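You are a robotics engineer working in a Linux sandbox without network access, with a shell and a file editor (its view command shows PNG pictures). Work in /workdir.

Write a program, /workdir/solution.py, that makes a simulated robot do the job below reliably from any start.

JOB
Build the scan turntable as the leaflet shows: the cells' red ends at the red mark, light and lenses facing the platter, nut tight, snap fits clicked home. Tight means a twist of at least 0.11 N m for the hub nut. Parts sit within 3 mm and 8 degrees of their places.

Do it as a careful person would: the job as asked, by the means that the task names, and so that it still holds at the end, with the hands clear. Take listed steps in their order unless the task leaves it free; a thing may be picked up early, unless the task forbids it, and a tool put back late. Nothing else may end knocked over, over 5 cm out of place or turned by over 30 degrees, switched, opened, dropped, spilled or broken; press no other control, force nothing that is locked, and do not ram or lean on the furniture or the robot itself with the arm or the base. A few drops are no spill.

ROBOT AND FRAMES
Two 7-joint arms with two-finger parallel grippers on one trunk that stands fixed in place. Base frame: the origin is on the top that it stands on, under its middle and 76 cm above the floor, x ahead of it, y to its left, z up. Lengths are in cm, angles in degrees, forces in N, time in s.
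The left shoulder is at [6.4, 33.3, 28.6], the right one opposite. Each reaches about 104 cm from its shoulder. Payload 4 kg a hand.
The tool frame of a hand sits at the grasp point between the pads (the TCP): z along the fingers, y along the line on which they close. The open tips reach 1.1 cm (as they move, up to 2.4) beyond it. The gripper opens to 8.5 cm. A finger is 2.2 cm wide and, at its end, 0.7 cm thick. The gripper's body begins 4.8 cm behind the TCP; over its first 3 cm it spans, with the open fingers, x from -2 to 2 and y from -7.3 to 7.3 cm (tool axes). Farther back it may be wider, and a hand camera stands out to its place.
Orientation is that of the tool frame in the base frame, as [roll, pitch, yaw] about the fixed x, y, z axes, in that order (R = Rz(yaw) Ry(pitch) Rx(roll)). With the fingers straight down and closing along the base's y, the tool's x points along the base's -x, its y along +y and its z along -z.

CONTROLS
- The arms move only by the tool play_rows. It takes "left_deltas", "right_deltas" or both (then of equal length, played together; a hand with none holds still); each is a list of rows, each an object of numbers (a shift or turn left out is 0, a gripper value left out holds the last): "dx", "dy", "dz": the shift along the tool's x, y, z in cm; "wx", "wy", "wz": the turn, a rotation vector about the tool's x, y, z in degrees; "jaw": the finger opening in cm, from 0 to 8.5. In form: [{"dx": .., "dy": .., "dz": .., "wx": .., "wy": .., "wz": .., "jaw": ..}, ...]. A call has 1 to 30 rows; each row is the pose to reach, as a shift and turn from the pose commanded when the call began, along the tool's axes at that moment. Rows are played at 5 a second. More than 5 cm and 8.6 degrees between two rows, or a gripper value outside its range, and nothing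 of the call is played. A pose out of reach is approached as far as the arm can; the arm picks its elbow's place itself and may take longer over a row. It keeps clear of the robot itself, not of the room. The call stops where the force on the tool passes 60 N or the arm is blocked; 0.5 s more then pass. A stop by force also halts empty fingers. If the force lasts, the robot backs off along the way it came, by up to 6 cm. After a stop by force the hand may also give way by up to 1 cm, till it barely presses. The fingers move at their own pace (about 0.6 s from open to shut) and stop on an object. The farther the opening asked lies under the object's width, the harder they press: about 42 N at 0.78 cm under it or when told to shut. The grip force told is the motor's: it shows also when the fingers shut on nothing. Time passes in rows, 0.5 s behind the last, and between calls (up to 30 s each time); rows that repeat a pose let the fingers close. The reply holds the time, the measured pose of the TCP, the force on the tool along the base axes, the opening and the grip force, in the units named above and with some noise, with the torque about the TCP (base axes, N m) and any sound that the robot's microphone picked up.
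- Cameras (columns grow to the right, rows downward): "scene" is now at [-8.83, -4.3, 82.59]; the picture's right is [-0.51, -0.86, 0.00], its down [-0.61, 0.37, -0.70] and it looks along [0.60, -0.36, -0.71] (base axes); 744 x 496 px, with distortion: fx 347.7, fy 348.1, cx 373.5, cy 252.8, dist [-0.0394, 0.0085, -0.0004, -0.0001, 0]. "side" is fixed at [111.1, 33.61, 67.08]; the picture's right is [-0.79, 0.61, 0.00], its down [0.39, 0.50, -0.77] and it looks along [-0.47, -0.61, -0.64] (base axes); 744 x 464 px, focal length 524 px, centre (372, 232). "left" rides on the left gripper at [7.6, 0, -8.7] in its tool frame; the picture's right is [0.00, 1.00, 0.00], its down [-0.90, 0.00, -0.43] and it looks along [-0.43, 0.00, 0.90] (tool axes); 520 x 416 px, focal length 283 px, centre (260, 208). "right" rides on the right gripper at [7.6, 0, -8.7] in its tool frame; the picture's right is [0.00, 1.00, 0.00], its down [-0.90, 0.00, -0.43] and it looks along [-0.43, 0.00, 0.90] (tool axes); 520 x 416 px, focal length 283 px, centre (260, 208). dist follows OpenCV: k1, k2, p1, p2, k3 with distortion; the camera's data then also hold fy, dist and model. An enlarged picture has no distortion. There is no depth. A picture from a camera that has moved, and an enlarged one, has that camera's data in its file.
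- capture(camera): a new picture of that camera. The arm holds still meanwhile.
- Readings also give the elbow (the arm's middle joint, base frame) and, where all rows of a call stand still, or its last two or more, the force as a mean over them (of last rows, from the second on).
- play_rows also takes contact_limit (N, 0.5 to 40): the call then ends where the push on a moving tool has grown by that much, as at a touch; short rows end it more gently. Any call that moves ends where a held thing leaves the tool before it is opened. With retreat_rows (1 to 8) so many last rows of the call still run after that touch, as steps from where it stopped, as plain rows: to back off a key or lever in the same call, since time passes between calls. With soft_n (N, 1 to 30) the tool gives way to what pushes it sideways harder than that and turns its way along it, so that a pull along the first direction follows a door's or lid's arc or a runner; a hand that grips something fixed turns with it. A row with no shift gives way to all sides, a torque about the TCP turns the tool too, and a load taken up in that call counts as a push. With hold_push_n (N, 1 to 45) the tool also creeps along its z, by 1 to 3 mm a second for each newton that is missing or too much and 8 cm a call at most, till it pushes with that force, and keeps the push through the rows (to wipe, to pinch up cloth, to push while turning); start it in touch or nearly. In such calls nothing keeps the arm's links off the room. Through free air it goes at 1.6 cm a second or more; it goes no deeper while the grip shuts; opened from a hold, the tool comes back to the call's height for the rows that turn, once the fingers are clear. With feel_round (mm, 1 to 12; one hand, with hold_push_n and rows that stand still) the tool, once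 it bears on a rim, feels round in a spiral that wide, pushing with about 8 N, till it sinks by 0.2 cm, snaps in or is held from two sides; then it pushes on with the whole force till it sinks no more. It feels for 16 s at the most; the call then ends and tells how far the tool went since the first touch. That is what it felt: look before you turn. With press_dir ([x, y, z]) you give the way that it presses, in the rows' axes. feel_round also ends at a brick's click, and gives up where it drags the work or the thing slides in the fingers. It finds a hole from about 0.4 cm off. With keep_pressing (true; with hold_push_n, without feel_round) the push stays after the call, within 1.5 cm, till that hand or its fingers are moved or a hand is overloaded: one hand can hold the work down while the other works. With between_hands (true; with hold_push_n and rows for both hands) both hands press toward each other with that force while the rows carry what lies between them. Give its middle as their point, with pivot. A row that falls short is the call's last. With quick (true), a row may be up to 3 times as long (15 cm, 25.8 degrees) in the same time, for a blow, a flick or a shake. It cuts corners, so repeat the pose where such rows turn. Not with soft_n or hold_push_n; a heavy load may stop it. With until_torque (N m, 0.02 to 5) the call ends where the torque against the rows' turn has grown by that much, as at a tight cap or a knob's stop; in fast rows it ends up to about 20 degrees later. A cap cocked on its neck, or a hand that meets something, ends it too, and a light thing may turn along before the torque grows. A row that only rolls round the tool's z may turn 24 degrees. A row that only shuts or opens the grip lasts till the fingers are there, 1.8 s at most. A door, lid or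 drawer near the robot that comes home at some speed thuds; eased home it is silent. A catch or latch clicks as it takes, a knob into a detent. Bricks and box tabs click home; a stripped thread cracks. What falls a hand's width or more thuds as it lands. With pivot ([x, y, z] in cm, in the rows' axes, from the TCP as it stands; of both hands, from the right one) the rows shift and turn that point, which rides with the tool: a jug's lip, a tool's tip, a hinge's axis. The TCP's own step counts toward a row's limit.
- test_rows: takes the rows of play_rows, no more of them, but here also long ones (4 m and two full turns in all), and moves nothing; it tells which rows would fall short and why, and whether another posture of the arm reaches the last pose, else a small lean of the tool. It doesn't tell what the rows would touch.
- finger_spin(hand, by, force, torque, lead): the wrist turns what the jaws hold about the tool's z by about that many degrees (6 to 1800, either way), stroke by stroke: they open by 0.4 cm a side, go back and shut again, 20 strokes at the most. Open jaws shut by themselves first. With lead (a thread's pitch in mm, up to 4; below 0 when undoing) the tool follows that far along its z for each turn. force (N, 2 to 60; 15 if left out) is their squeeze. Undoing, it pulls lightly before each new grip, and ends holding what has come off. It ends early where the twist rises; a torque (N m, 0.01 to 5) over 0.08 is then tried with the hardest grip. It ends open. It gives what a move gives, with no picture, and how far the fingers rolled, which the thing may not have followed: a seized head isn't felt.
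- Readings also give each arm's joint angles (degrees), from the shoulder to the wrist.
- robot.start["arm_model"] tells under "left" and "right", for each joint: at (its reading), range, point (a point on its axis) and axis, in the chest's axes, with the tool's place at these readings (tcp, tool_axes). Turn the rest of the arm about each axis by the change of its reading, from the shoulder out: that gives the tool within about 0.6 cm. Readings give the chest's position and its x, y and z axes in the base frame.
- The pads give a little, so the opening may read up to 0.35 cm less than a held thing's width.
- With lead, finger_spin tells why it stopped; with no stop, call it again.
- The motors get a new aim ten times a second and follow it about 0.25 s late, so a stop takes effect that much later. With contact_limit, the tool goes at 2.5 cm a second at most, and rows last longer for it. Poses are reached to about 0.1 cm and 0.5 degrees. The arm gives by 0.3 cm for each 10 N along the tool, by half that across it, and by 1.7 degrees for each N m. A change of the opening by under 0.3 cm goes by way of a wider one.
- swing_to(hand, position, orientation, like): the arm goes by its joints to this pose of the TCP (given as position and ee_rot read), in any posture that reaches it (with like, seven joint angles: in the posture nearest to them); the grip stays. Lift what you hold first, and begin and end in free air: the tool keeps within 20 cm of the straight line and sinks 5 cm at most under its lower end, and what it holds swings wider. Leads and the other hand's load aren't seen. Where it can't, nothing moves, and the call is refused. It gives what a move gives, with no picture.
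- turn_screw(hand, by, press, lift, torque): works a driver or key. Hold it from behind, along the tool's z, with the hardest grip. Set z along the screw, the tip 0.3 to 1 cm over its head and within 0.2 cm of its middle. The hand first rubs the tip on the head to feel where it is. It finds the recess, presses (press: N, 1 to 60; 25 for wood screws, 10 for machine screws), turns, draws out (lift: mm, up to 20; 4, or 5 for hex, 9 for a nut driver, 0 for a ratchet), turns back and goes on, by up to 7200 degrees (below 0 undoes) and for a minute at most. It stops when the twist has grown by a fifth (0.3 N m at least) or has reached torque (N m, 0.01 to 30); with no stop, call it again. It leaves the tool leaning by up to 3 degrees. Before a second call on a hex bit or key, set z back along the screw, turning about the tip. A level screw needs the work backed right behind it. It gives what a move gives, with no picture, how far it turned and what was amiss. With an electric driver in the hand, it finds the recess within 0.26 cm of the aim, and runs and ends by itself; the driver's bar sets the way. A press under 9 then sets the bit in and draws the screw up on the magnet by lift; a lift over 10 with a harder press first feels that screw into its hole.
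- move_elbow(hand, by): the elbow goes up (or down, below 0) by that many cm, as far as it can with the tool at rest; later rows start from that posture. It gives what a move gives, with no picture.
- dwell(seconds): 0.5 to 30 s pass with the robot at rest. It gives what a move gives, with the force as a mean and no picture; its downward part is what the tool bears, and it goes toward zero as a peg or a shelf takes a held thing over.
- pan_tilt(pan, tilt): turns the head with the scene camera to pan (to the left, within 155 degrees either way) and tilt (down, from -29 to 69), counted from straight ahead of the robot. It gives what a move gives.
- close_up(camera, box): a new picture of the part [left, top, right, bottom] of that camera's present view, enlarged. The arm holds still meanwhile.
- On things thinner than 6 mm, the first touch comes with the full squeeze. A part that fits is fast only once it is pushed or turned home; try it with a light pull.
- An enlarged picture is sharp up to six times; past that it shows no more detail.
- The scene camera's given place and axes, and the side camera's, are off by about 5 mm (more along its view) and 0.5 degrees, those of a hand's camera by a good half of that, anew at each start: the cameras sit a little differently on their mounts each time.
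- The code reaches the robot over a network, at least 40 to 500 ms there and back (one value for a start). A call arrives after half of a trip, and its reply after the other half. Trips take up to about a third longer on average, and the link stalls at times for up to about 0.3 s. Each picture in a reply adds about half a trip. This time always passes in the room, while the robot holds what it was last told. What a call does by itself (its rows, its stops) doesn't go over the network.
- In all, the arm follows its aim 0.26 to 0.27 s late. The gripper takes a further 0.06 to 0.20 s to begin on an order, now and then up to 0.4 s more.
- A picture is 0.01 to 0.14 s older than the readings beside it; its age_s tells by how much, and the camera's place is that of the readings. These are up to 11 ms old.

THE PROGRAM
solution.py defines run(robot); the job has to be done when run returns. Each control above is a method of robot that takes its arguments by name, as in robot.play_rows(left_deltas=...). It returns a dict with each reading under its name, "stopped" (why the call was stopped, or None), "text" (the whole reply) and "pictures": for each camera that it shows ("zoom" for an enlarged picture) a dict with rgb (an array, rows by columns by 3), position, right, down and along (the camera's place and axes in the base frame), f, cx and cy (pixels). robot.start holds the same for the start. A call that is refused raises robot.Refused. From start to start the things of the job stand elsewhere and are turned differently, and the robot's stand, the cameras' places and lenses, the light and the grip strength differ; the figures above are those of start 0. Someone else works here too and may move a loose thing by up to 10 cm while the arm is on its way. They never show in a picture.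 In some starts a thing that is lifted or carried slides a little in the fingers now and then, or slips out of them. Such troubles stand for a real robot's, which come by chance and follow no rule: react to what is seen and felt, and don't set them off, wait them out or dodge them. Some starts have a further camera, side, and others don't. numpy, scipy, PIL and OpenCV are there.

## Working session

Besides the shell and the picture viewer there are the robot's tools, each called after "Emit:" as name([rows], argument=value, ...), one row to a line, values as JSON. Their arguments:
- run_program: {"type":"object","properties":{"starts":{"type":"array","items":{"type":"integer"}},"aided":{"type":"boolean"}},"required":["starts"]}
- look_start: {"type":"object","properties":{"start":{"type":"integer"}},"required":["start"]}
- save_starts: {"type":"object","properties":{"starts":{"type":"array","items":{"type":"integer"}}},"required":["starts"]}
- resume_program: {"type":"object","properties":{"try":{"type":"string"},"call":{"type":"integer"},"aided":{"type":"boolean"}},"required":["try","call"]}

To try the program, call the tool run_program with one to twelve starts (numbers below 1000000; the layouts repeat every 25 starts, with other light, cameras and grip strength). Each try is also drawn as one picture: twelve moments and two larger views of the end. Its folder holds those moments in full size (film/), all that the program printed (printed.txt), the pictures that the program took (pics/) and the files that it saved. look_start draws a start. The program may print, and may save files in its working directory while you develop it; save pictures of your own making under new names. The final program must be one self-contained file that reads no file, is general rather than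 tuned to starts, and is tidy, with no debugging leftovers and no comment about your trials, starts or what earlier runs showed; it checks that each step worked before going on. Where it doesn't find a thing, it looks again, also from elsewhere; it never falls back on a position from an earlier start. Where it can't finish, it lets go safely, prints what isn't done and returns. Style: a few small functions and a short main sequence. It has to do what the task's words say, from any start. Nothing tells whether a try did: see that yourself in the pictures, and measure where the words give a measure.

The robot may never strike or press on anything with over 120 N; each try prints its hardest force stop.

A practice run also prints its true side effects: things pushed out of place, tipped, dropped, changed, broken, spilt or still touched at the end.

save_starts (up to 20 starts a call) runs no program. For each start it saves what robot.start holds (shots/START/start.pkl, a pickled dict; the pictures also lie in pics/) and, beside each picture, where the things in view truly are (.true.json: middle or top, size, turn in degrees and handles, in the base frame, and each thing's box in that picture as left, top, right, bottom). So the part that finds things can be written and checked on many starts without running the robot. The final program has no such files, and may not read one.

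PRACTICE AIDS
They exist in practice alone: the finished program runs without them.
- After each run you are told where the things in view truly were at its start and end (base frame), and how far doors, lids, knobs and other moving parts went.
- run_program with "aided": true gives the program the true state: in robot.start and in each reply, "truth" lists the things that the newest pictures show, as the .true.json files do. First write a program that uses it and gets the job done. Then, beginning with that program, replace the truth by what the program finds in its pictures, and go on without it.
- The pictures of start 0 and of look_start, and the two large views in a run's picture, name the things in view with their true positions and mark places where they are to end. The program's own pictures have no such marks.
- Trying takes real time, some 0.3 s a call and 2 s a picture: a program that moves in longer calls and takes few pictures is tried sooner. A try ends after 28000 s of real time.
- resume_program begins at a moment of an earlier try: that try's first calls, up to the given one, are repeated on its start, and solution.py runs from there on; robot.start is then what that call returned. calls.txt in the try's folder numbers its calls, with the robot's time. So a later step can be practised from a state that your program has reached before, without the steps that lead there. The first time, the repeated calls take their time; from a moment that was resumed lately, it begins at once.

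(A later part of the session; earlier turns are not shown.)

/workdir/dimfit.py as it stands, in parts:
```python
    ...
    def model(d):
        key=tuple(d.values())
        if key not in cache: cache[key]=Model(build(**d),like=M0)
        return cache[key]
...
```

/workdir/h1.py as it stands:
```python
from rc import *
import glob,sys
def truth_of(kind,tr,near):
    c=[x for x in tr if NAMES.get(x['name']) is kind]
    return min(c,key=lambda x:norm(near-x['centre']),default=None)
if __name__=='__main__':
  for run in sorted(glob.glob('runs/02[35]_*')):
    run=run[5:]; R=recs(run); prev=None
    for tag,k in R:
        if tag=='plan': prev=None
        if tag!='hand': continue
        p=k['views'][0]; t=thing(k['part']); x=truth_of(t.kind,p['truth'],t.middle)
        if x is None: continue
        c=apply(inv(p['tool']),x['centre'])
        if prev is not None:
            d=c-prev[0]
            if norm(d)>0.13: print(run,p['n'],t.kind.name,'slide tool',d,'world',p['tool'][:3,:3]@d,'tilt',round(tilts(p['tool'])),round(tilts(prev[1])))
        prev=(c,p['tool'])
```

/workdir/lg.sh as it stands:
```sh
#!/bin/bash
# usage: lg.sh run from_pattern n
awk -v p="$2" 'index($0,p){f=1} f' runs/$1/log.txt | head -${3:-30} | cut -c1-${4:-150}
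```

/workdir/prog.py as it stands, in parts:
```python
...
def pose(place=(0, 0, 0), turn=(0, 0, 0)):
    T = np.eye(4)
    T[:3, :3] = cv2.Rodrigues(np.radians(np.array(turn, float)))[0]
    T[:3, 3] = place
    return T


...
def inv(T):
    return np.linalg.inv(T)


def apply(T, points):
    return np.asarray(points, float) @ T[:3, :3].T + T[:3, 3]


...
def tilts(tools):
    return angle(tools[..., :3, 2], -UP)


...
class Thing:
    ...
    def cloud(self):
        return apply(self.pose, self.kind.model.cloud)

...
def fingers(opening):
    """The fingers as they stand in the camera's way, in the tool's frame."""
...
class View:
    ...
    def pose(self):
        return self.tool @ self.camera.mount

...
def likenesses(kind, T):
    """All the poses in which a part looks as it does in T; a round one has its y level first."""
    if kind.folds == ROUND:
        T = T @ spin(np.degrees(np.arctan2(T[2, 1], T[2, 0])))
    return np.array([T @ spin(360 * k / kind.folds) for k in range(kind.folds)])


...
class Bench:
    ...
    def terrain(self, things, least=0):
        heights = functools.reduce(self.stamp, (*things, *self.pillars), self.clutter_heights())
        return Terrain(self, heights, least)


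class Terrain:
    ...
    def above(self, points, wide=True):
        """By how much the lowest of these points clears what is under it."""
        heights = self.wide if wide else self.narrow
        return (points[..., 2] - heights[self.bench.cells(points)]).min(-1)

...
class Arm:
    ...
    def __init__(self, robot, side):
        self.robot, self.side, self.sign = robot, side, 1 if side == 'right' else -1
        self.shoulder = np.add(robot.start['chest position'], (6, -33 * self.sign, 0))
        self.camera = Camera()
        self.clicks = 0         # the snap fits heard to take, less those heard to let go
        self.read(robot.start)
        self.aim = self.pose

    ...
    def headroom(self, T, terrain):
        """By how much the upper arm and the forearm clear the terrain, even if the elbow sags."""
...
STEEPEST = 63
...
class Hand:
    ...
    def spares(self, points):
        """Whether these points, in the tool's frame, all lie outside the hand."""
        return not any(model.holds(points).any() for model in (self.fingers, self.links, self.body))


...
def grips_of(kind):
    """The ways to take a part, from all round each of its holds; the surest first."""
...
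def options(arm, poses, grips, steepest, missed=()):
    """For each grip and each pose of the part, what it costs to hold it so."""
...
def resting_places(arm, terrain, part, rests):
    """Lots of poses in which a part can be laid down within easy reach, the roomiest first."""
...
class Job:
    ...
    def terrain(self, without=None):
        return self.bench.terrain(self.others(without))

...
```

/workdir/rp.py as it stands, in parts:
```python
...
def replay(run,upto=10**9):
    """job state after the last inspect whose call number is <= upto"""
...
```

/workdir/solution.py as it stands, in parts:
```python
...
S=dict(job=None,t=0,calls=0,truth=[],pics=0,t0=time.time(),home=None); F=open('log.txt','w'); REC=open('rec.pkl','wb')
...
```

Emit:
run_program(starts=[56,58,87,66,71,72,52,53,55,60], aided=true)

```text
start 56: the program ran to its end; ended at 1506 s after 608 calls; force stops 0; side effects: none; picture: runs/033_start56/film.png
truly, at the start (base frame, cm): control card middle [79.4, 24.1, 2.6], turned -113.0 degrees; support roller middle [60.8, 43.9, 2.1], turned 135.0 degrees; support roller middle [56.6, 48.1, 2.1], turned 135.0 degrees; support roller middle [52.3, 52.3, 2.1], turned 135.0 degrees; thrust bush middle [35.9, 58.7, 1.4], turned 155.0 degrees; dotted platter middle [25.8, 54.8, 2.0], turned 135.0 degrees; gear motor middle [89.2, 20.9, 2.4], turned -41.0 degrees; drive wheel middle [63.4, 49.2, 1.3], turned -79.0 degrees; battery cell middle [78.0, 32.5, 1.6], turned 121.0 degrees; battery cell middle [63.3, 39.5, 1.6], turned -100.0 degrees; battery cover middle [60.3, 17.9, 2.2], turned -123.0 degrees; speed knob middle [66.9, 10.3, 1.8], turned -24.0 degrees; hub nut middle [43.5, 61.2, 1.9], turned 135.0 degrees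; prop stage middle [22.3, 37.4, 1.7], turned 15.0 degrees; camera mast middle [12.1, 45.9, 6.7], turned 158.0 degrees; fill light middle [30.9, 67.9, 1.9], turned -158.0 degrees
truly, at the end (base frame, cm): control card middle [56.0, 31.7, 4.2], turned -45.0 degrees; support roller middle [40.1, 42.8, 3.3], turned -45.0 degrees; support roller middle [48.2, 40.6, 3.3], turned 14.0 degrees; support roller middle [42.3, 34.6, 3.3], turned -106.0 degrees; thrust bush middle [43.5, 39.3, 3.9], turned 120.0 degrees; dotted platter middle [43.5, 39.3, 5.5], turned 93.0 degrees; gear motor middle [49.0, 33.8, 3.6], turned 135.0 degrees; drive wheel middle [49.0, 33.8, 4.9], turned 31.0 degrees; battery cell middle [50.7, 26.4, 3.1], turned 135.0 degrees; battery cell middle [52.9, 28.7, 3.1], turned 135.0 degrees; battery cover middle [53.5, 29.2, 5.0], turned 135.0 degrees; speed knob middle [56.0, 31.7, 5.6], turned -5.0 degrees; hub nut middle [43.5, 39.3, 7.7], turned 109.0 degrees; prop stage middle [43.5, 39.3, 7.6], turned 15.0 degrees; camera mast middle [37.7, 45.1, 8.8], turned 135.0 degrees; fill light middle [38.6, 44.2, 11.3], turned 134.0 degrees
The turntable is built.

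start 58: the program ran to its end; ended at 1863 s after 861 calls; force stops 0; side effects: none; picture: runs/033_start58/film.png
truly, at the start (base frame, cm): control card middle [81.0, 15.4, 2.6], turned -77.0 degrees; support roller middle [60.8, 43.9, 2.1], turned 135.0 degrees; support roller middle [56.6, 48.1, 2.1], turned 135.0 degrees; support roller middle [52.3, 52.3, 2.1], turned 135.0 degrees; thrust bush middle [59.8, 51.9, 1.2], turned 54.0 degrees; dotted platter middle [25.8, 54.8, 2.0], turned 135.0 degrees; gear motor middle [76.7, 9.3, 2.4], turned -137.0 degrees; drive wheel middle [81.3, 31.0, 1.4], turned -112.0 degrees; battery cell middle [68.3, 38.6, 1.9], turned 135.0 degrees; battery cell middle [64.7, 35.0, 1.9], turned 135.0 degrees; battery cover middle [60.2, 23.3, 2.2], turned -45.0 degrees; speed knob middle [48.4, 19.2, 1.8], turned 93.0 degrees; hub nut middle [42.3, 57.6, 1.9], turned -175.0 degrees; prop stage middle [35.1, 62.4, 2.6], turned 161.0 degrees; camera mast middle [8.9, 73.2, 1.0], turned 29.0 degrees; fill light middle [18.2, 76.8, 1.0], turned -114.0 degrees
truly, at the end (base frame, cm): control card middle [56.1, 31.7, 4.2], turned -46.0 degrees; support roller middle [40.1, 42.6, 3.3], turned -45.0 degrees; support roller middle [48.2, 40.5, 3.3], turned 15.0 degrees; support roller middle [42.2, 34.6, 3.3], turned 75.0 degrees; thrust bush middle [43.5, 39.3, 3.9], turned 28.0 degrees; dotted platter middle [43.6, 39.2, 5.5], turned 100.0 degrees; gear motor middle [49.0, 33.8, 3.6], turned -45.0 degrees; drive wheel middle [49.0, 33.8, 4.9], turned 161.0 degrees; battery cell middle [50.7, 26.4, 3.1], turned 135.0 degrees; battery cell middle [52.9, 28.6, 3.1], turned 135.0 degrees; battery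 cover middle [53.5, 29.2, 5.0], turned 135.0 degrees; speed knob middle [56.1, 31.7, 5.6], turned 75.0 degrees; hub nut middle [43.5, 39.3, 7.7], turned 163.0 degrees; prop stage middle [43.6, 39.2, 7.6], turned 117.0 degrees; camera mast middle [67.5, 18.1, 3.2], turned 35.0 degrees; fill light middle [18.2, 76.8, 1.0], turned -114.0 degrees
cover: it slipped out of the fingers
mast: it slipped out of the fingers
mast: it slipped out of the fingers
Stopped, as the mast could not be fitted.
Not fitted: mast, light, camera head

start 87: the program ran to its end; ended at 1568 s after 654 calls; force stops 0; side effects: none; picture: runs/033_start87/film.png
truly, at the start (base frame, cm): control card middle [86.0, 19.8, 2.6], turned -158.0 degrees; support roller middle [60.8, 43.9, 2.1], turned 135.0 degrees; support roller middle [56.6, 48.1, 2.1], turned 135.0 degrees; support roller middle [52.3, 52.3, 2.1], turned 135.0 degrees; thrust bush middle [35.9, 66.5, 1.4], turned -176.0 degrees; dotted platter middle [21.1, 48.6, 2.0], turned 147.0 degrees; gear motor middle [74.1, 29.1, 2.4], turned -156.0 degrees; drive wheel middle [62.9, 26.0, 1.8], turned -64.0 degrees; battery cell middle [68.9, 40.2, 1.6], turned 64.0 degrees; battery cell middle [64.7, 35.0, 1.9], turned 135.0 degrees; battery cover middle [67.6, 11.5, 2.2], turned 39.0 degrees; speed knob middle [59.8, 8.3, 1.8], turned 99.0 degrees; hub nut middle [37.8, 54.9, 1.9], turned -99.0 degrees; prop stage middle [33.5, 34.1, 2.6], turned 135.0 degrees; camera mast middle [23.2, 32.5, 6.7], turned 45.0 degrees; fill light middle [11.0, 62.5, 1.9], turned 94.0 degrees
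truly, at the end (base frame, cm): control card middle [56.1, 31.7, 4.2], turned 135.0 degrees; support roller middle [40.0, 42.7, 3.3], turned -45.0 degrees; support roller middle [48.1, 40.4, 3.3], turned 15.0 degrees; support roller middle [42.3, 34.6, 3.3], turned 75.0 degrees; thrust bush middle [43.4, 39.2, 3.9], turned 150.0 degrees; dotted platter middle [43.5, 39.3, 5.5], turned 111.0 degrees; gear motor middle [49.0, 33.8, 3.6], turned 135.0 degrees; drive wheel middle [49.0, 33.8, 4.9], turned -51.0 degrees; battery cell middle [53.0, 28.6, 3.1], turned 135.0 degrees; battery cell middle [50.7, 26.4, 3.1], turned 135.0 degrees; battery cover middle [53.5, 29.2, 5.0], turned 135.0 degrees; speed knob middle [56.1, 31.7, 5.6], turned 136.0 degrees; hub nut middle [43.5, 39.2, 7.7], turned -155.0 degrees; prop stage middle [43.5, 39.3, 7.6], turned 144.0 degrees; camera mast middle [37.6, 45.0, 8.8], turned 135.0 degrees; fill light middle [38.5, 44.1, 11.3], turned 136.0 degrees
knob: it slipped out of the fingers
The turntable is built.

start 66: the program ran to its end; ended at 1584 s after 689 calls; force stops 0; side effects: none; picture: runs/033_start66/film.png
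truly, at the start (base frame, cm): control card middle [83.2, 22.6, 2.6], turned 66.0 degrees; support roller middle [60.8, 43.9, 2.1], turned 135.0 degrees; support roller middle [56.6, 48.1, 2.1], turned 135.0 degrees; support roller middle [52.4, 52.4, 2.1], turned 135.0 degrees; thrust bush middle [30.0, 72.7, 1.4], turned -163.0 degrees; dotted platter middle [23.1, 49.3, 2.0], turned 121.0 degrees; gear motor middle [76.4, 8.5, 2.4], turned -129.0 degrees; drive wheel middle [73.4, 21.1, 1.8], turned -67.0 degrees; battery cell middle [68.3, 38.6, 1.9], turned 135.0 degrees; battery cell middle [63.1, 36.8, 2.0], turned 122.0 degrees; battery cover middle [61.7, 9.4, 2.2], turned -178.0 degrees; speed knob middle [58.2, 39.0, 1.8], turned -131.0 degrees; hub nut middle [41.4, 55.7, 1.9], turned -31.0 degrees; prop stage middle [27.6, 82.1, 2.2], turned 154.0 degrees; camera mast middle [13.4, 57.0, 7.6], turned 126.0 degrees; fill light middle [19.2, 73.6, 1.6], turned 56.0 degrees
truly, at the end (base frame, cm): control card middle [56.0, 31.7, 4.2], turned 135.0 degrees; support roller middle [40.1, 42.7, 3.3], turned 136.0 degrees; support roller middle [48.2, 40.5, 3.3], turned 15.0 degrees; support roller middle [42.2, 34.6, 3.3], turned -105.0 degrees; thrust bush middle [43.5, 39.3, 3.9], turned 149.0 degrees; dotted platter middle [43.5, 39.3, 5.5], turned 88.0 degrees; gear motor middle [49.0, 33.8, 3.6], turned -45.0 degrees; drive wheel middle [49.0, 33.8, 4.9], turned -54.0 degrees; battery cell middle [50.7, 26.4, 3.1], turned 135.0 degrees; battery cell middle [53.0, 28.7, 3.1], turned 135.0 degrees; battery cover middle [53.5, 29.2, 5.0], turned 135.0 degrees; speed knob middle [56.0, 31.7, 5.6], turned -149.0 degrees; hub nut middle [43.5, 39.3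, 7.7], turned -54.0 degrees; prop stage middle [43.5, 39.3, 7.6], turned 84.0 degrees; camera mast middle [37.7, 45.1, 8.8], turned 135.0 degrees; fill light middle [38.6, 44.2, 11.3], turned 135.0 degrees
cell: the fingers did not get hold of it
The turntable is built.

start 71: the program ran to its end; ended at 1464 s after 627 calls; force stops 0; side effects: none; picture: runs/033_start71/film.png
truly, at the start (base frame, cm): control card middle [80.5, 9.6, 2.3], turned 103.0 degrees; support roller middle [60.8, 43.9, 2.1], turned 135.0 degrees; support roller middle [56.6, 48.1, 2.1], turned 135.0 degrees; support roller middle [52.3, 52.3, 2.1], turned 135.0 degrees; thrust bush middle [25.2, 36.3, 0.5], turned -27.0 degrees; dotted platter middle [25.8, 54.8, 2.0], turned 135.0 degrees; gear motor middle [74.9, 19.6, 2.4], turned 107.0 degrees; drive wheel middle [46.4, 19.6, 1.4], turned -38.0 degrees; battery cell middle [74.7, 31.5, 1.6], turned -52.0 degrees; battery cell middle [70.0, 28.5, 1.6], turned 110.0 degrees; battery cover middle [64.6, 7.4, 2.2], turned 45.0 degrees; speed knob middle [68.5, 41.8, 1.8], turned 132.0 degrees; hub nut middle [45.4, 56.6, 1.9], turned 38.0 degrees; prop stage middle [35.3, 73.9, 2.6], turned -47.0 degrees; camera mast middle [35.7, 59.8, 7.6], turned 153.0 degrees; fill light middle [22.7, 67.8, 1.9], turned 135.0 degrees
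truly, at the end (base frame, cm): control card middle [56.1, 31.7, 4.2], turned -44.0 degrees; support roller middle [40.1, 42.7, 3.3], turned 134.0 degrees; support roller middle [48.2, 40.5, 3.3], turned -166.0 degrees; support roller middle [42.3, 34.6, 3.3], turned -106.0 degrees; thrust bush middle [43.5, 39.2, 3.9], turned -29.0 degrees; dotted platter middle [43.4, 39.2, 5.5], turned 63.0 degrees; gear motor middle [49.0, 33.8, 3.6], turned 134.0 degrees; drive wheel middle [49.0, 33.8, 4.9], turned -86.0 degrees; battery cell middle [50.7, 26.4, 3.1], turned 135.0 degrees; battery cell middle [53.0, 28.6, 3.1], turned 135.0 degrees; battery cover middle [53.5, 29.2, 5.0], turned 135.0 degrees; speed knob middle [56.1, 31.7, 5.6], turned 94.0 degrees; hub nut middle [43.5, 39.3, 7.7], turned 25.0 degrees; prop stage middle [43.4, 39.2, 7.6], turned -91.0 degrees; camera mast middle [37.7, 45.1, 8.8], turned 135.0 degrees; fill light middle [38.6, 44.2, 11.3], turned 135.0 degrees
The turntable is built.

start 72: the program ran to its end; ended at 1471 s after 648 calls; force stops 0; side effects: none; picture: runs/033_start72/film.png
truly, at the start (base frame, cm): control card middle [81.2, 15.7, 2.6], turned -112.0 degrees; support roller middle [60.8, 43.9, 2.1], turned 135.0 degrees; support roller middle [56.6, 48.1, 2.1], turned 135.0 degrees; support roller middle [52.3, 52.3, 2.1], turned 135.0 degrees; thrust bush middle [48.4, 62.1, 1.4], turned 146.0 degrees; dotted platter middle [28.1, 55.5, 2.0], turned -24.0 degrees; gear motor middle [53.6, 14.3, 2.4], turned -164.0 degrees; drive wheel middle [84.3, 25.3, 1.8], turned 81.0 degrees; battery cell middle [73.4, 32.4, 1.6], turned 26.0 degrees; battery cell middle [59.8, 37.9, 1.6], turned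 -18.0 degrees; battery cover middle [72.2, 6.0, 2.2], turned -16.0 degrees; speed knob middle [59.6, 50.7, 1.8], turned 143.0 degrees; hub nut middle [44.8, 58.1, 1.9], turned 151.0 degrees; prop stage middle [35.7, 69.6, 2.6], turned -98.0 degrees; camera mast middle [11.2, 44.2, 6.7], turned 5.0 degrees; fill light middle [22.7, 67.8, 1.9], turned 135.0 degrees
truly, at the end (base frame, cm): control card middle [56.0, 31.8, 4.2], turned -45.0 degrees; support roller middle [40.2, 42.6, 3.3], turned 135.0 degrees; support roller middle [48.2, 40.5, 3.3], turned -165.0 degrees; support roller middle [42.2, 34.5, 3.3], turned 75.0 degrees; thrust bush middle [43.4, 39.2, 3.9], turned 121.0 degrees; dotted platter middle [43.4, 39.3, 5.5], turned -65.0 degrees; gear motor middle [48.9, 33.8, 3.6], turned 135.0 degrees; drive wheel middle [48.9, 33.8, 4.9], turned 68.0 degrees; battery cell middle [52.9, 28.6, 3.1], turned 135.0 degrees; battery cell middle [50.7, 26.4, 3.1], turned 135.0 degrees; battery cover middle [53.5, 29.2, 5.0], turned 135.0 degrees; speed knob middle [56.0, 31.8, 5.6], turned 124.0 degrees; hub nut middle [43.5, 39.3, 7.7], turned 129.0 degrees; prop stage middle [43.4, 39.3, 7.6], turned -139.0 degrees; camera mast middle [37.7, 45.1, 8.8], turned 135.0 degrees; fill light middle [38.6, 44.2, 11.3], turned 135.0 degrees
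The turntable is built.

start 52: the program ran to its end; ended at 1367 s after 604 calls; force stops 0; side effects: none; picture: runs/033_start52/film.png
truly, at the start (base frame, cm): control card middle [25.5, -52.8, 2.6], turned 95.0 degrees; support roller middle [58.0, -39.6, 2.1], turned 45.0 degrees; support roller middle [62.2, -35.4, 2.1], turned 45.0 degrees; support roller middle [66.5, -31.1, 2.1], turned 45.0 degrees; thrust bush middle [65.3, -39.5, 1.1], turned 179.0 degrees; dotted platter middle [68.9, -4.6, 2.0], turned 45.0 degrees; gear motor middle [37.9, -60.1, 2.4], turned 162.0 degrees; drive wheel middle [37.8, -37.9, 1.8], turned 67.0 degrees; battery cell middle [52.7, -47.1, 1.9], turned 45.0 degrees; battery cell middle [49.2, -43.5, 1.9], turned 45.0 degrees; battery cover middle [34.1, -47.1, 2.2], turned -113.0 degrees; speed knob middle [27.3, -34.1, 1.8], turned -167.0 degrees; hub nut middle [71.3, -17.7, 1.9], turned -7.0 degrees; prop stage middle [81.5, -19.8, 2.6], turned 66.0 degrees; camera mast middle [59.3, 3.7, 6.7], turned -179.0 degrees; fill light middle [83.8, 2.7, 1.9], turned 9.0 degrees
truly, at the end (base frame, cm): control card middle [46.0, -34.8, 4.2], turned -135.0 degrees; support roller middle [48.8, -21.0, 3.3], turned 165.0 degrees; support roller middle [54.7, -26.8, 3.3], turned 105.0 degrees; support roller middle [56.8, -18.8, 3.3], turned 45.0 degrees; thrust bush middle [53.4, -22.3, 3.9], turned -134.0 degrees; dotted platter middle [53.4, -22.2, 5.5], turned 33.0 degrees; gear motor middle [47.9, -27.7, 3.6], turned -134.0 degrees; drive wheel middle [47.9, -27.7, 4.9], turned 85.0 degrees; battery cell middle [40.5, -29.5, 3.1], turned 45.0 degrees; battery cell middle [42.8, -31.7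, 3.1], turned 45.0 degrees; battery cover middle [43.4, -32.3, 5.0], turned 45.0 degrees; speed knob middle [46.0, -34.8, 5.6], turned -166.0 degrees; hub nut middle [53.4, -22.2, 7.7], turned -2.0 degrees; prop stage middle [53.4, -22.2, 7.6], turned 72.0 degrees; camera mast middle [59.2, -16.4, 8.8], turned 45.0 degrees; fill light middle [58.3, -17.3, 11.3], turned 46.0 degrees
The turntable is built.

start 53: the program ran to its end; ended at 1418 s after 683 calls; force stops 0; side effects: none; picture: runs/033_start53/film.png
truly, at the start (base frame, cm): control card middle [29.3, -68.8, 2.6], turned -147.0 degrees; support roller middle [54.5, -43.2, 2.1], turned 45.0 degrees; support roller middle [58.7, -38.9, 2.1], turned 45.0 degrees; support roller middle [62.9, -34.7, 2.1], turned 45.0 degrees; thrust bush middle [64.3, -40.6, 1.1], turned 90.0 degrees; dotted platter middle [66.4, -10.1, 2.0], turned 47.0 degrees; gear motor middle [27.7, -61.1, 2.4], turned 12.0 degrees; drive wheel middle [25.7, -35.6, 1.8], turned -49.0 degrees; battery cell middle [58.0, -45.3, 1.6], turned -126.0 degrees; battery cell middle [48.7, -46.6, 1.6], turned 70.0 degrees; battery cover middle [21.9, -44.4, 2.2], turned 12.0 degrees; speed knob middle [45.2, -52.8, 1.8], turned 69.0 degrees; hub nut middle [69.8, -22.6, 1.9], turned 45.0 degrees; prop stage middle [77.2, -23.6, 2.6], turned -77.0 degrees; camera mast middle [57.2, 6.0, 6.7], turned 54.0 degrees; fill light middle [82.8, -4.1, 1.9], turned -117.0 degrees
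truly, at the end (base frame, cm): control card middle [42.3, -38.4, 4.2], turned -135.0 degrees; support roller middle [51.1, -30.5, 3.3], turned -75.0 degrees; support roller middle [45.3, -24.5, 3.3], turned -15.0 degrees; support roller middle [53.3, -22.4, 3.3], turned 45.0 degrees; thrust bush middle [49.8, -25.7, 3.9], turned 138.0 degrees; dotted platter middle [49.9, -25.7, 5.5], turned 36.0 degrees; gear motor middle [44.3, -31.3, 3.6], turned 45.0 degrees; drive wheel middle [44.3, -31.3, 4.9], turned -42.0 degrees; battery cell middle [39.2, -35.2, 3.1], turned 45.0 degrees; battery cell middle [37.0, -33.0, 3.1], turned 45.0 degrees; battery cover middle [39.8, -35.8, 5.0], turned 45.0 degrees; speed knob middle [42.3, -38.4, 5.6], turned 75.0 degrees; hub nut middle [49.8, -25.8, 7.7], turned 53.0 degrees; prop stage middle [49.9, -25.7, 7.6], turned -77.0 degrees; camera mast middle [55.7, -20.0, 8.8], turned 45.0 degrees; fill light middle [54.8, -20.9, 11.3], turned 44.0 degrees
motor: it is no longer where it was
The turntable is built.

start 55: the program ran to its end; ended at 1587 s after 707 calls; force stops 0; side effects: none; picture: runs/033_start55/film.png
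truly, at the start (base frame, cm): control card middle [20.6, -66.3, 2.6], turned -8.0 degrees; support roller middle [54.5, -50.2, 2.1], turned 45.0 degrees; support roller middle [58.7, -46.0, 2.1], turned 45.0 degrees; support roller middle [62.9, -41.8, 2.1], turned 45.0 degrees; thrust bush middle [67.9, -26.4, 1.4], turned -86.0 degrees; dotted platter middle [65.4, -15.2, 2.0], turned 45.0 degrees; gear motor middle [30.5, -50.9, 2.4], turned -42.0 degrees; drive wheel middle [31.6, -74.9, 1.8], turned 131.0 degrees; battery cell middle [49.2, -57.7, 1.9], turned 45.0 degrees; battery cell middle [45.6, -54.1, 1.9], turned 45.0 degrees; battery cover middle [22.9, -42.5, 2.0], turned -159.0 degrees; speed knob middle [37.6, -75.0, 1.3], turned 92.0 degrees; hub nut middle [69.0, -33.4, 1.9], turned -138.0 degrees; prop stage middle [78.5, -30.3, 2.6], turned 172.0 degrees; camera mast middle [90.6, -6.9, 6.7], turned 86.0 degrees; fill light middle [86.2, -11.5, 1.7], turned -30.0 degrees
truly, at the end (base frame, cm): control card middle [42.4, -45.5, 4.2], turned 45.0 degrees; support roller middle [51.1, -37.5, 3.3], turned 105.0 degrees; support roller middle [45.2, -31.7, 3.3], turned -15.0 degrees; support roller middle [53.3, -29.5, 3.3], turned -135.0 degrees; thrust bush middle [49.9, -32.9, 3.9], turned -89.0 degrees; dotted platter middle [49.9, -32.9, 5.5], turned 25.0 degrees; gear motor middle [44.4, -38.4, 3.6], turned 45.0 degrees; drive wheel middle [44.4, -38.4, 4.9], turned -176.0 degrees; battery cell middle [37.0, -40.1, 3.1], turned 45.0 degrees; battery cell middle [39.3, -42.3, 3.1], turned 45.0 degrees; battery cover middle [39.8, -42.9, 5.0], turned 45.0 degrees; speed knob middle [42.4, -45.5, 5.6], turned 134.0 degrees; hub nut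 middle [49.9, -32.9, 7.7], turned -135.0 degrees; prop stage middle [49.9, -32.9, 7.6], turned 175.0 degrees; camera mast middle [55.7, -27.1, 8.8], turned 44.0 degrees; fill light middle [54.8, -28.0, 11.3], turned 46.0 degrees
The turntable is built.

start 60: the program ran to its end; ended at 1821 s after 794 calls; force stops 0; side effects: none; picture: runs/033_start60/film.png
truly, at the start (base frame, cm): control card middle [31.6, -60.7, 2.6], turned 135.0 degrees; support roller middle [58.0, -39.6, 2.1], turned 45.0 degrees; support roller middle [62.2, -35.4, 2.1], turned 45.0 degrees; support roller middle [66.5, -31.1, 2.1], turned 45.0 degrees; thrust bush middle [47.0, -6.0, 0.5], turned -140.0 degrees; dotted platter middle [70.1, -4.5, 2.0], turned 152.0 degrees; gear motor middle [33.0, -34.1, 2.4], turned 8.0 degrees; drive wheel middle [32.4, -49.1, 1.8], turned 40.0 degrees; battery cell middle [61.0, -42.4, 1.6], turned 62.0 degrees; battery cell middle [49.2, -43.5, 1.9], turned 45.0 degrees; battery cover middle [21.9, -41.9, 2.2], turned -174.0 degrees; speed knob middle [23.9, -61.0, 1.1], turned 129.0 degrees; hub nut middle [74.0, -23.5, 1.9], turned 20.0 degrees; prop stage middle [81.2, -12.7, 2.6], turned -91.0 degrees; camera mast middle [78.4, 4.9, 7.6], turned -126.0 degrees; fill light middle [85.0, 9.9, 1.0], turned 164.0 degrees
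truly, at the end (base frame, cm): control card middle [45.9, -34.9, 4.2], turned -135.0 degrees; support roller middle [54.7, -26.9, 3.3], turned -75.0 degrees; support roller middle [48.7, -21.0, 3.3], turned 165.0 degrees; support roller middle [56.8, -18.9, 3.3], turned -134.0 degrees; thrust bush middle [53.5, -22.2, 3.9], turned -119.0 degrees; dotted platter middle [53.4, -22.2, 5.5], turned 165.0 degrees; gear motor middle [47.9, -27.7, 3.6], turned 45.0 degrees; drive wheel middle [47.9, -27.7, 4.9], turned 81.0 degrees; battery cell middle [40.5, -29.5, 3.1], turned 45.0 degrees; battery cell middle [42.8, -31.7, 3.1], turned 45.0 degrees; battery cover middle [43.4, -32.3, 5.0], turned 45.0 degrees; speed knob middle [45.9, -34.9, 5.6], turned 104.0 degrees; hub nut middle [53.4, -22.3, 7.7], turned 29.0 degrees; prop stage middle [53.4, -22.2, 7.6], turned -91.0 degrees; camera mast middle [59.2, -16.5, 8.8], turned 45.0 degrees; fill light middle [58.3, -17.4, 11.3], turned 45.0 degrees
control card: it is no longer where it was
knob: the arm was stopped on its way
The turntable is built.
```

```bash
cd /workdir; ls runs | tail -12; for r in runs/033_*; do echo "## $r"; grep -E 'SETBACK|leant|REFUSED|pop|thud|NOT SEEN|pressed (c|m|s|l)' $r/log.txt | cut -c1-120; done
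```

```text
032_start59
032_start70
033_start52
033_start53
033_start55
033_start56
033_start58
033_start60
033_start66
033_start71
033_start72
033_start87
## runs/033_start52
## runs/033_start53
[246 477s]   SETBACK in pick it is no longer where it was
[256 497s]   inspect NOT SEEN
[298 578s]   pressed motor 1
## runs/033_start55
[356 725s]   inspect NOT SEEN
[368 751s]   inspect NOT SEEN
[374 762s]   inspect NOT SEEN
[380 775s]   inspect NOT SEEN
[388 794s]   inspect NOT SEEN
## runs/033_start56
[239 559s]   pressed motor 1
## runs/033_start58
[154 318s]   inspect NOT SEEN
[180 361s]   SETBACK in move it slipped out of the fingers
[566 1241s]   SETBACK in move it slipped out of the fingers
[621 1344s]   inspect NOT SEEN
[639 1388s]   SETBACK in move it slipped out of the fingers
## runs/033_start60
[66 188s]   SETBACK in pick it is no longer where it was
[76 211s]   inspect NOT SEEN
[207 476s]       play_rows {'left_position':[31.98,32.83,41.63],'left_jointangles':[-0.4,-7.3,-0.7,93.2,0.2,94.1,-0.3],'
[207 476s]   SETBACK in pick the arm was stopped on its way
[723 1648s]   inspect NOT SEEN
[737 1693s]   inspect NOT SEEN
## runs/033_start66
[103 250s]   SETBACK in grasp the fingers did not get hold of it
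## runs/033_start71
## runs/033_start72
[504 1169s]   inspect NOT SEEN
[522 1208s]   inspect NOT SEEN
[578 1325s]   inspect NOT SEEN
## runs/033_start87
[210 481s]   SETBACK in move it slipped out of the fingers
[302 670s]       play_rows heard: pop
[322 707s]   pressed motor 1
```

```bash
cd /workdir && ./lg.sh 033_start58 "== mast" 130 165
```

```text
[544 1202s] == mast
[554 1219s]   inspect mast at [48.46  0.66 -1.1 ] upset 90.0 score 0.56 err [ 0.02  0.   -0.01] moved 0.52
[554 1219s]   grip w 1.98 open 3.3 cost 26 tilt 40->50 goal [53.15 -0.45 -2.09] tool [-0.   -1.79  6.35]
[562 1235s]   in hand: seen-held [-0.04  0.02 -0.04] [-0.19  0.23  0.69] score 0.65  [-0.01 -0.02 -0.01]
[562 1235s]   picked opening 2.02 q [-87.  61.  16.  77. -26.  85.  -7.]
[563 1237s]       play_rows stopped in row 8 (left hand): the held thing left the tool; the commanded pose is now the measured one
[564 1238s]   recovered, score 0.01
[566 1241s]   SETBACK in move it slipped out of the fingers
[575 1260s]   base moved [ 0.01 -0.02] [0.05] 0.74
[579 1268s]   whereabouts 1 ['mast at [47.92 -0.49 -1.9 ] upset 99.0 score 0.70 err [ 1.09  0.63 -0.81]', 'mast at [ 39.32 -12.2    0.18] upset 92.5 score 0.49 err [
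[587 1281s]   inspect mast at [47.97 -0.54 -2.39] upset 90.0 score 0.57 err [ 1.09  0.69 -1.3 ] moved 1.55
[587 1281s]   reviewed; fitted 14
[593 1293s]   inspect mast at [47.93 -0.52 -2.34] upset 90.0 score 0.69 err [ 1.11  0.65 -1.25] moved 0.07
[593 1293s]   grip w 1.98 open 3.3 cost 26 tilt 40->50 goal [31.33 -7.9  -1.19] tool [1.79 0.   6.85]
[602 1310s]   in hand: seen-held [-0.02  0.03 -0.07] [ 0.19  0.24 -0.05] score 0.79  [ 1.17  0.7  -1.25]
[602 1310s]   picked opening 2.01 q [-90.  61.  11.  76. -23.  84. -10.]
[609 1322s]   in hand: seen-held [-0.02  0.03 -0.06] [ 0.22  0.16 -0.04] score 0.83  [-0.09 -1.77  0.03]
[621 1344s]   inspect NOT SEEN
[623 1354s]   whereabouts 1 ['mast at [33.15 -1.75 -0.07] upset 85.4 score 0.60 err [-0.41 -0.17 -2.08]', 'mast at [ 40.48 -13.76   1.09] upset 90.1 score 0.45 err [
[629 1365s]   inspect mast at [33.01 -2.14  2.02] upset 81.8 score 0.63 err [-0.04 -0.    0.01] moved 0.87
[629 1365s]   grip w 1.98 open 3.3 cost 14 tilt 8->0 goal [ 26.79 -10.58  -0.21] tool [-1.92  0.    6.  ]
[635 1380s]   in hand: seen-held [-0.05  0.05  0.04] [-0.03 -0.09 -0.15] score 0.68  [-0.   -0.03  0.01]
[635 1380s]   picked opening 1.99 q [-55.  35.   8. 116.  -3.  36.  28.]
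[636 1384s]       play_rows stopped in row 16 (left hand): the held thing left the tool; the commanded pose is now the measured one
[637 1384s]   recovered, score 0.01
[639 1388s]   SETBACK in move it slipped out of the fingers
[643 1397s]   base moved [-0.    0.02] [-0.03] 0.77
[645 1401s]   whereabouts 1 ['mast at [29.23 -3.25  0.57] upset 89.9 score 0.65 err [-0.08 -0.1  -0.54]', 'mast at [39.97 -7.07  1.9 ] upset 91.3 score 0.43 err [-4.
[653 1414s]   inspect mast at [29.25 -3.27  1.07] upset 90.0 score 0.65 err [-0.08 -0.07 -0.03] moved 0.52
[653 1414s]   reviewed; fitted 14
[661 1430s]   inspect mast at [29.24 -3.25  1.07] upset 90.0 score 0.65 err [-0.09 -0.1  -0.03] moved 0.03
[661 1430s]   grip w 1.98 open 3.3 cost 14 tilt 0->0 goal [-35.77  -5.47  -0.21] tool [-1.92  0.    6.  ]
[667 1443s]   in hand: seen-held [-0.02  0.03 -0.03] [ 0.19 -0.13 -0.41] score 0.71  [-0.09 -0.1  -0.03]
[667 1443s]   picked opening 2.01 q [-49.  34.  10. 123. -14.  24.  25.]
[670 1456s]   in hand: seen-held [-0.01  0.03 -0.04] [ 0.17 -0.18 -0.41] score 0.67  [-0.1  -0.03 -0.11]
[679 1474s]   inspect mast at [-30.03  -2.09   1.07] upset 90.0 score 0.65 err [-0.07  0.   -0.03] moved 0.04
[679 1474s]   grip w 1.98 open 3.3 cost 14 tilt 0->0 goal [-39.76  -7.48  -0.21] tool [-1.92  0.    6.  ]
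[685 1487s]   in hand: seen-held [-0.02  0.02 -0.02] [-0.04 -0.2   0.02] score 0.69  [-0.08 -0.02 -0.03]
[685 1487s]   picked opening 1.99 q [14. 57.  2. 64. -2. 58.  4.]
[687 1490s]   in hand: seen-held [-0.02  0.02 -0.03] [-0.05 -0.19 -0.06] score 0.70  [-0.16  0.06 -0.08]
[696 1508s]   inspect mast at [-34.01  -4.16   1.07] upset 90.0 score 0.65 err [-0.1   0.03 -0.03] moved 0.05
[696 1508s]   grip w 1.98 open 3.3 cost 14 tilt 0->0 goal [-37.76  -5.49  -0.21] tool [-1.92  0.    6.  ]
[702 1522s]   in hand: seen-held [-0.03  0.03 -0.02] [-0.13 -0.04 -0.23] score 0.67  [-0.1   0.07 -0.03]
[702 1522s]   picked opening 2.02 q [15. 64.  4. 49. -4. 67.  4.]
[704 1525s]   in hand: seen-held [-0.03  0.03 -0.02] [-0.16 -0.04 -0.4 ] score 0.70  [-0.18 -0.01  0.03]
[713 1543s]   inspect mast at [-31.98  -2.03   1.07] upset 90.0 score 0.65 err [-0.05 -0.02 -0.03] moved 0.03
[713 1543s]   grip w 1.98 open 3.3 cost 14 tilt 0->0 goal [ 24.09 -10.63  -0.21] tool [-1.92  0.    6.  ]
[719 1556s]   in hand: seen-held [-0.04  0.02 -0.03] [ 0.14  0.09 -0.07] score 0.70  [-0.06  0.05 -0.03]
[719 1556s]   picked opening 1.99 q [16. 60.  6. 59. -6. 62.  4.]
[722 1566s]   in hand: seen-held [-0.04  0.02 -0.01] [ 0.2   0.03 -0.18] score 0.71  [-0.05 -0.1  -0.01]
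[733 1585s]   inspect mast at [24.04 -3.9   1.07] upset 90.0 score 0.68 err [-0.07 -0.03 -0.03] moved 0.01
[733 1585s]   grip w 1.98 open 3.3 cost 14 tilt 0->0 goal [-35.76  -5.49  -0.21] tool [-1.92  0.    6.  ]
[741 1600s]   in hand: seen-held [-0.03  0.02 -0.04] [-0.04 -0.12 -0.11] score 0.69  [-0.06 -0.04 -0.03]
[741 1600s]   picked opening 1.96 q [-34.  34.  19. 124. -24.  25.  27.]
[744 1612s]   in hand: seen-held [-0.03  0.02 -0.05] [-0.07 -0.21 -0.12] score 0.69  [-0.1  -0.   -0.01]
[753 1630s]   inspect mast at [-30.05  -2.12   1.07] upset 90.0 score 0.65 err [-0.04  0.02 -0.03] moved 0.03
[753 1630s]   grip w 1.98 open 3.3 cost 14 tilt 0->0 goal [-39.75  -7.49  -0.21] tool [-1.92  0.    6.  ]
[759 1643s]   in hand: seen-held [-0.01  0.02  0.  ] [-0.11  0.05 -0.26] score 0.69  [-0.13 -0.02 -0.03]
[759 1643s]   picked opening 1.98 q [ 18.  58.  11.  64. -11.  60.   9.]
[761 1646s]   in hand: seen-held [-0.01  0.02  0.  ] [-0.11  0.02 -0.32] score 0.69  [-0.03  0.04 -0.1 ]
[770 1664s]   inspect mast at [-33.91  -4.1    1.07] upset 90.0 score 0.64 err [-0.12 -0.04 -0.03] moved 0.02
[770 1664s]   grip w 1.98 open 3.3 cost 14 tilt 0->0 goal [-37.76  -5.49  -0.21] tool [-1.92  0.    6.  ]
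[776 1678s]   in hand: seen-held [-0.02  0.02 -0.03] [-0.13 -0.12  0.02] score 0.68  [-0.04 -0.04 -0.03]
[776 1678s]   picked opening 2.00 q [ 18.  64.  13.  50. -13.  67.   8.]
[778 1680s]   in hand: seen-held [-0.02  0.02 -0.03] [-0.19 -0.12 -0.11] score 0.70  [-0.13 -0.01  0.02]
[787 1699s]   inspect mast at [-31.88  -2.16   1.07] upset 90.0 score 0.63 err [-0.12  0.04 -0.03] moved 0.04
[787 1699s]   grip w 1.98 open 3.3 cost 14 tilt 0->0 goal [ 24.07 -10.63  -0.21] tool [-1.92  0.    6.  ]
[793 1712s]   in hand: seen-held [-0.03  0.02 -0.03] [-0.1   0.02 -0.08] score 0.68  [-0.1   0.03 -0.03]
[793 1712s]   picked opening 2.03 q [ 20.  60.  15.  59. -14.  63.  10.]
[798 1724s]   in hand: seen-held [-0.03  0.02 -0.01] [-0.14 -0.02 -0.26] score 0.71  [-0.14 -0.14  0.07]
[807 1741s]   inspect mast at [24.02 -3.88  1.07] upset 90.0 score 0.69 err [-0.07 -0.05 -0.03] moved 0.08
[807 1741s]   grip w 1.98 open 3.3 cost 14 tilt 0->0 goal [-35.76  -5.48  -0.21] tool [-1.92  0.    6.  ]
[813 1754s]   in hand: seen-held [ 0.    0.03 -0.01] [-0.05  0.06 -0.07] score 0.70  [-0.04 -0.09 -0.03]
[813 1754s]   picked opening 1.98 q [-42.  34.   8. 123. -10.  24.  13.]
[816 1766s]   in hand: seen-held [ 0.01  0.03 -0.03] [-0.11 -0.05 -0.14] score 0.68  [-0.15  0.03 -0.04]
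[825 1785s]   inspect mast at [-29.99  -2.13   1.07] upset 90.0 score 0.64 err [-0.07 -0.04 -0.03] moved 0.05
[825 1785s]   grip w 1.98 open 3.3 cost 14 tilt 0->0 goal [-39.76  -7.49  -0.21] tool [-1.92  0.    6.  ]
[831 1798s]   in hand: seen-held [-0.05  0.02 -0.03] [-0.06  0.08  0.04] score 0.67  [-0.06  0.01 -0.03]
[831 1798s]   picked opening 2.00 q [13. 57.  0. 64.  0. 58.  2.]
[833 1801s]   in hand: seen-held [-0.05  0.02 -0.04] [-0.11  0.08 -0.09] score 0.70  [-0.08  0.01  0.03]
[842 1819s]   inspect mast at [-33.96  -4.06   1.07] upset 90.0 score 0.65 err [-0.11  0.   -0.03] moved 0.04
[842 1819s]   grip w 1.98 open 3.3 cost 14 tilt 0->0 goal [-37.77  -5.48  -0.21] tool [-1.92  0.    6.  ]
[848 1832s]   in hand: seen-held [-0.04  0.02 -0.02] [ 0.09 -0.41 -0.1 ] score 0.68  [-0.01  0.05 -0.03]
[848 1832s]   picked opening 2.00 q [14. 64.  3. 50. -3. 66.  3.]
[850 1835s]   in hand: seen-held [-0.04  0.02 -0.02] [ 0.1  -0.47 -0.14] score 0.69  [-0.11 -0.05  0.04]
[854 1844s] END 14
```

```bash
cd /workdir && cat rp.py dv.py rc.py mos.py | head -90
```

```text
from h1 import *
class R0: start=pickle.load(open('/workdir/shots/2/start.pkl','rb'))
def part_of(t): return Part(KIND[t[0]],t[1],t[2])
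def set_state(j,k,part=None):
    O=others_of(k); j.base=O[0]; j.parts=[Part(o.kind,o.pose,o.score) for o in O[1:]]+([part] if part else [])
def replay(run,upto=10**9):
    """job state after the last inspect whose call number is <= upto"""
    R=recs(run); cam=camera_of(R); k=R[0][1]; j=Job(R0); j.arm=j.arms[k['side']=='right']; j.arm.camera=cam
    j.base=Thing(BASE,k['base'],1); V=[view(run,p,cam) for p in k['views']][:-6]; j.map_bench(V); j.parts=[part_of(t) for t in k['loose']]
    j.bench.clutter[:]=False; j.bench.note(V,j.others()); part=None; j.R=R
    for tag,k in R:
        if tag=='inspect' and k['views'][0]['n']<=upto:
            part=part_of(k['part']); set_state(j,k,part); j.k=k
            if k['ok']: j.bench.note([view(run,p,cam) for p in k['wide']],j.others())
    j.views=[view(run,p,cam) for p in j.k['views']+j.k['wide']] if part else []
    return j,part
def tmap(j,part,half=30,size=400):
    T=j.terrain(part); r,c=j.bench.cells(part.middle); H=j.bench.stamp(T.narrow*0,part)>0
    im=cv2.applyColorMap(np.uint8(np.sqrt(T.narrow/36).clip(0,1)*255),cv2.COLORMAP_TURBO)[...,::-1].copy(); im[cv2.dilate(np.uint8(H),np.ones((3,3)))>H]=255
    n=int(2*half/GRID); return cv2.resize(cv2.getRectSubPix(im,(n,n),(int(c),int(r)))[::-1],(size,size),interpolation=cv2.INTER_AREA if n>size else 0)
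import os; os.environ['OPENBLAS_NUM_THREADS']='1'
import pickle,time,sys
from prog import *
import prog
from mos import mosaic
from tab2 import base_of, truth
np.set_printoptions(precision=2,suppress=True,linewidth=200)
cv2.setNumThreads(1)
NAMES={'control card':CARD,'support roller':ROLLER,'thrust bush':BUSH,'dotted platter':PLATTER,'gear motor':MOTOR,'drive wheel':WHEEL,'battery cell':CELL,'battery cover':COVER,'speed knob':KNOB,'hub nut':NUT,'prop stage':STAGE,'camera mast':MAST,'fill light':LIGHT}
LAY=[2,3,4,5,6,8,10,13,14,16,17,21,22,23]
def load(s):
    S=pickle.load(open(f'/workdir/data/survey{s}.pkl','rb')); cams={k:Camera() for k in('left','right')}
    n,o,yaw,_=base_of(s%25)
    return [View(z,cams[z['side']],z['tool'],8.5) for z in S],pose([*o,2.1],[0,0,yaw])
def draw(view,things,k=1,crop=None):
    im=cv2.resize(view.rgb,None,fx=k,fy=k,interpolation=cv2.INTER_CUBIC).copy()
    for t in things:
        m=t.kind.model; i=m.edges_seen(apply(inv(t.pose),view.eye),1000); P=apply(t.pose,m.points[i]); P=P[view.shows(P)]
        for u,v in (view.project(P)+.5)*k-.5: cv2.circle(im,(int(round(u*4)),int(round(v*4))),3,(255,0,255),-1,cv2.LINE_AA,2)
    if crop:
        u,v=(view.project(things[0].middle)*k).astype(int); im=cv2.getRectSubPix(im,(crop,crop),(int(u),int(v)))
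    return im
from dv import *
from PIL import Image
KIND={k.name:k for k in [BASE]+[k[0] for k in STEPS]}
def recs(run):
    out=[]
    with open(f'/workdir/runs/{run}/rec.pkl','rb') as f:
        while True:
            try: out.append(pickle.load(f))
            except Exception: return out
def camera_of(R):
    c=Camera(); k=R[0][1]; c.mount,c.cast=k['mount'],k['cast']; return c
import glob,functools
@functools.lru_cache(None)
def picmap(run):
    fs=sorted(glob.glob(f'/workdir/runs/{run}/pics/*_zoom.png'),key=lambda f:int(f.split('/')[-1].split('_')[0]))
    ns=[int(l.split()[0]) for l in open(f'/workdir/runs/{run}/calls.txt') if 'close_up' in l]
    return dict(zip(ns,fs))
def view(run,p,cam):
    rgb=cv2.imdecode(p['png'],1) if 'png' in p else np.array(Image.open(picmap(run)[p['n']]).convert('RGB'))
    v=View(dict(rgb=rgb,f=p['focal'],cx=p['centre'][0]+.5,cy=p['centre'][1]+.5),cam,p['tool'],p['opening']); v.truth=p['truth']; v.n=p['n']; return v
def thing(t): return Thing(KIND[t[0]],t[1],t[2])
def others_of(k):
    O=[thing(o) for o in k['others']]
    if k.get('fitted'): O[0]=Thing(replace(BASE,model=Model(BASE.model.solids+[s for t in k['fitted'] for s in moved(KIND[t[0]].model.solids,t[1])],.4)),O[0].pose)
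    return O
import numpy as np, cv2
from PIL import Image
def mosaic(ims,cols,path,scale=1.0,labels=None):
    ims=[np.ascontiguousarray(i[...,:3] if i.ndim==3 else np.dstack([i]*3)) for i in ims]
    if scale!=1: ims=[cv2.resize(i,None,fx=scale,fy=scale,interpolation=cv2.INTER_AREA if scale<1 else cv2.INTER_CUBIC) for i in ims]
    h=max(i.shape[0] for i in ims); w=max(i.shape[1] for i in ims)
    rows=(len(ims)+cols-1)//cols
    M=np.zeros((rows*h,cols*w,3),np.uint8)
    for k,i in enumerate(ims):
        y,x=k//cols*h,k%cols*w
        M[y:y+i.shape[0],x:x+i.shape[1]]=i
        if labels: cv2.putText(M,str(labels[k]),(x+3,y+14),cv2.FONT_HERSHEY_SIMPLEX,.45,(255,0,255),1,cv2.LINE_AA)
    Image.fromarray(M).save(path)
```

View /workdir/runs/033_start58/film.png

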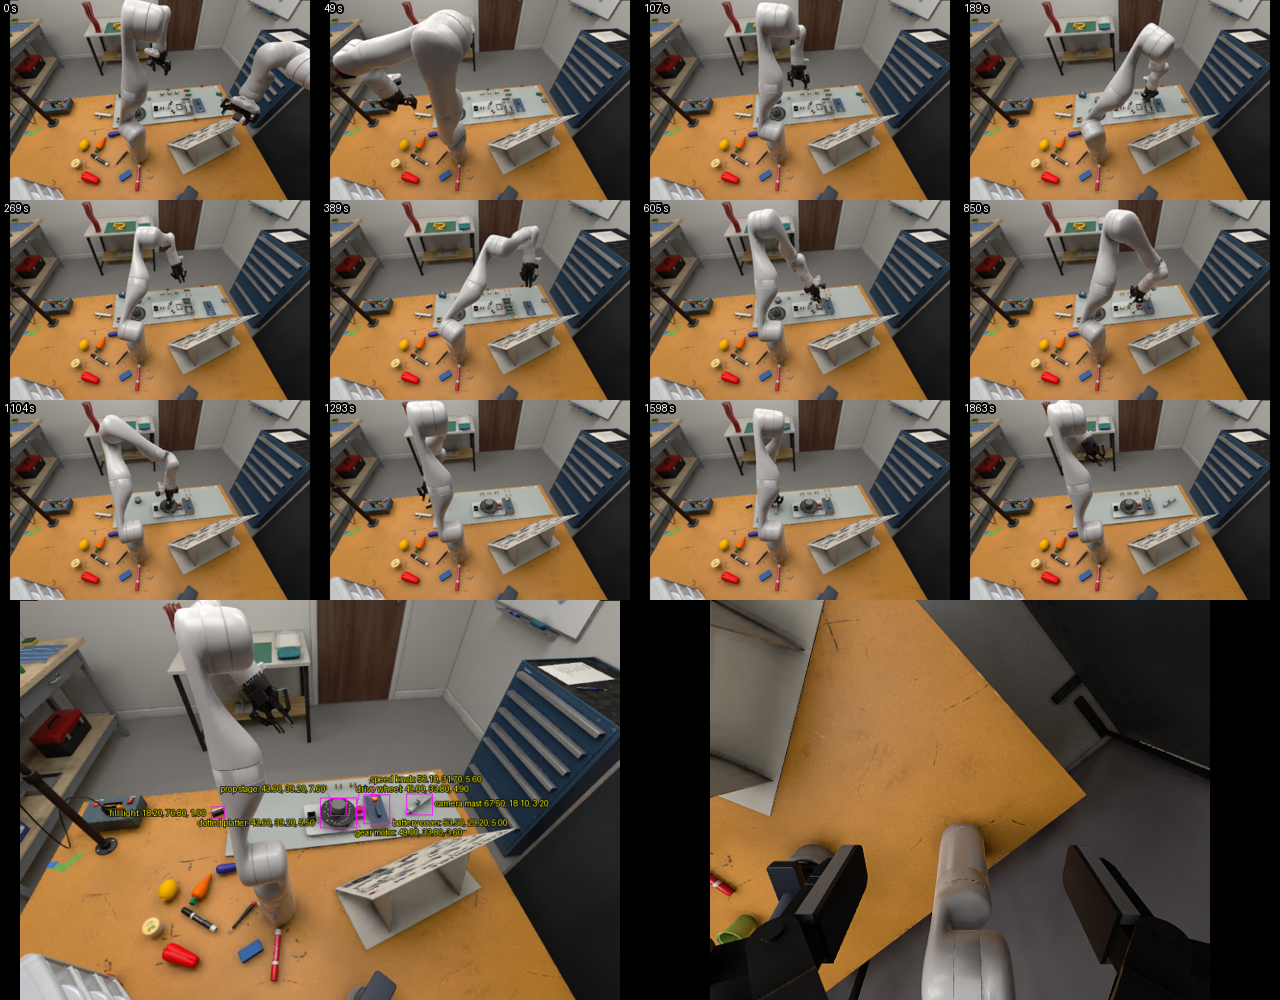

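```bash
cd /workdir && cat > t13.py <<'E'
from rp import *
for n in (661,679,713,733):
    j,p=replay('033_start58',n); arm=j.arm; T=j.terrain(p); kind=p.kind
    print(n,p.middle,'z axis',p.pose[:3,2],'x axis',p.pose[:3,0],'shoulder',arm.shoulder)
    G=grips_of(kind); S=likenesses(kind,p.pose)
    tk=options(arm,S,G,STEEPEST)
    goals=next(resting_places(arm,T,p,[kind.rests[0]]))
    lv=options(arm,goals,G,STEEPEST)
    import collections; C=collections.Counter()
    for i,g in enumerate(G):
        if np.isfinite(tk[i].min()) and np.isfinite(lv[i].min()):
            tool=S[0]@g.tool; h=g.taking
            C[(g.hold.point[2],g.hold.axis,round(float(tilts(tool))),h.spares(apply(inv(g.tool),kind.model.cloud[::2])),
              bool(T.above(apply(tool,h.fingers.cloud),wide=False)>.12),bool(T.above(apply(tool,h.links.cloud),wide=False)>.3),bool(T.above(apply(tool,h.body.cloud))>1),bool(arm.headroom(tool,T)>0))]+=1
    for k,v in sorted(C.items()): print('   ',k,v)
E
python t13.py 2>&1 | cut -c1-150 | head -90
```

```text
661 [25.21 62.3   3.17] z axis [-0.71 -0.71  0.  ] x axis [-0. -0. -1.] shoulder [ 6.01 33.   28.56]
679 [66.13 19.4   3.17] z axis [-0.97  0.26  0.  ] x axis [-0. -0. -1.] shoulder [ 6.01 33.   28.56]
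713 [67.45 17.98  3.17] z axis [-0.97  0.26  0.  ] x axis [-0. -0. -1.] shoulder [ 6.01 33.   28.56]
733 [29.33 59.07  3.17] z axis [-0.71 -0.71  0.  ] x axis [ 0. -0. -1.] shoulder [ 6.01 33.   28.56]
```

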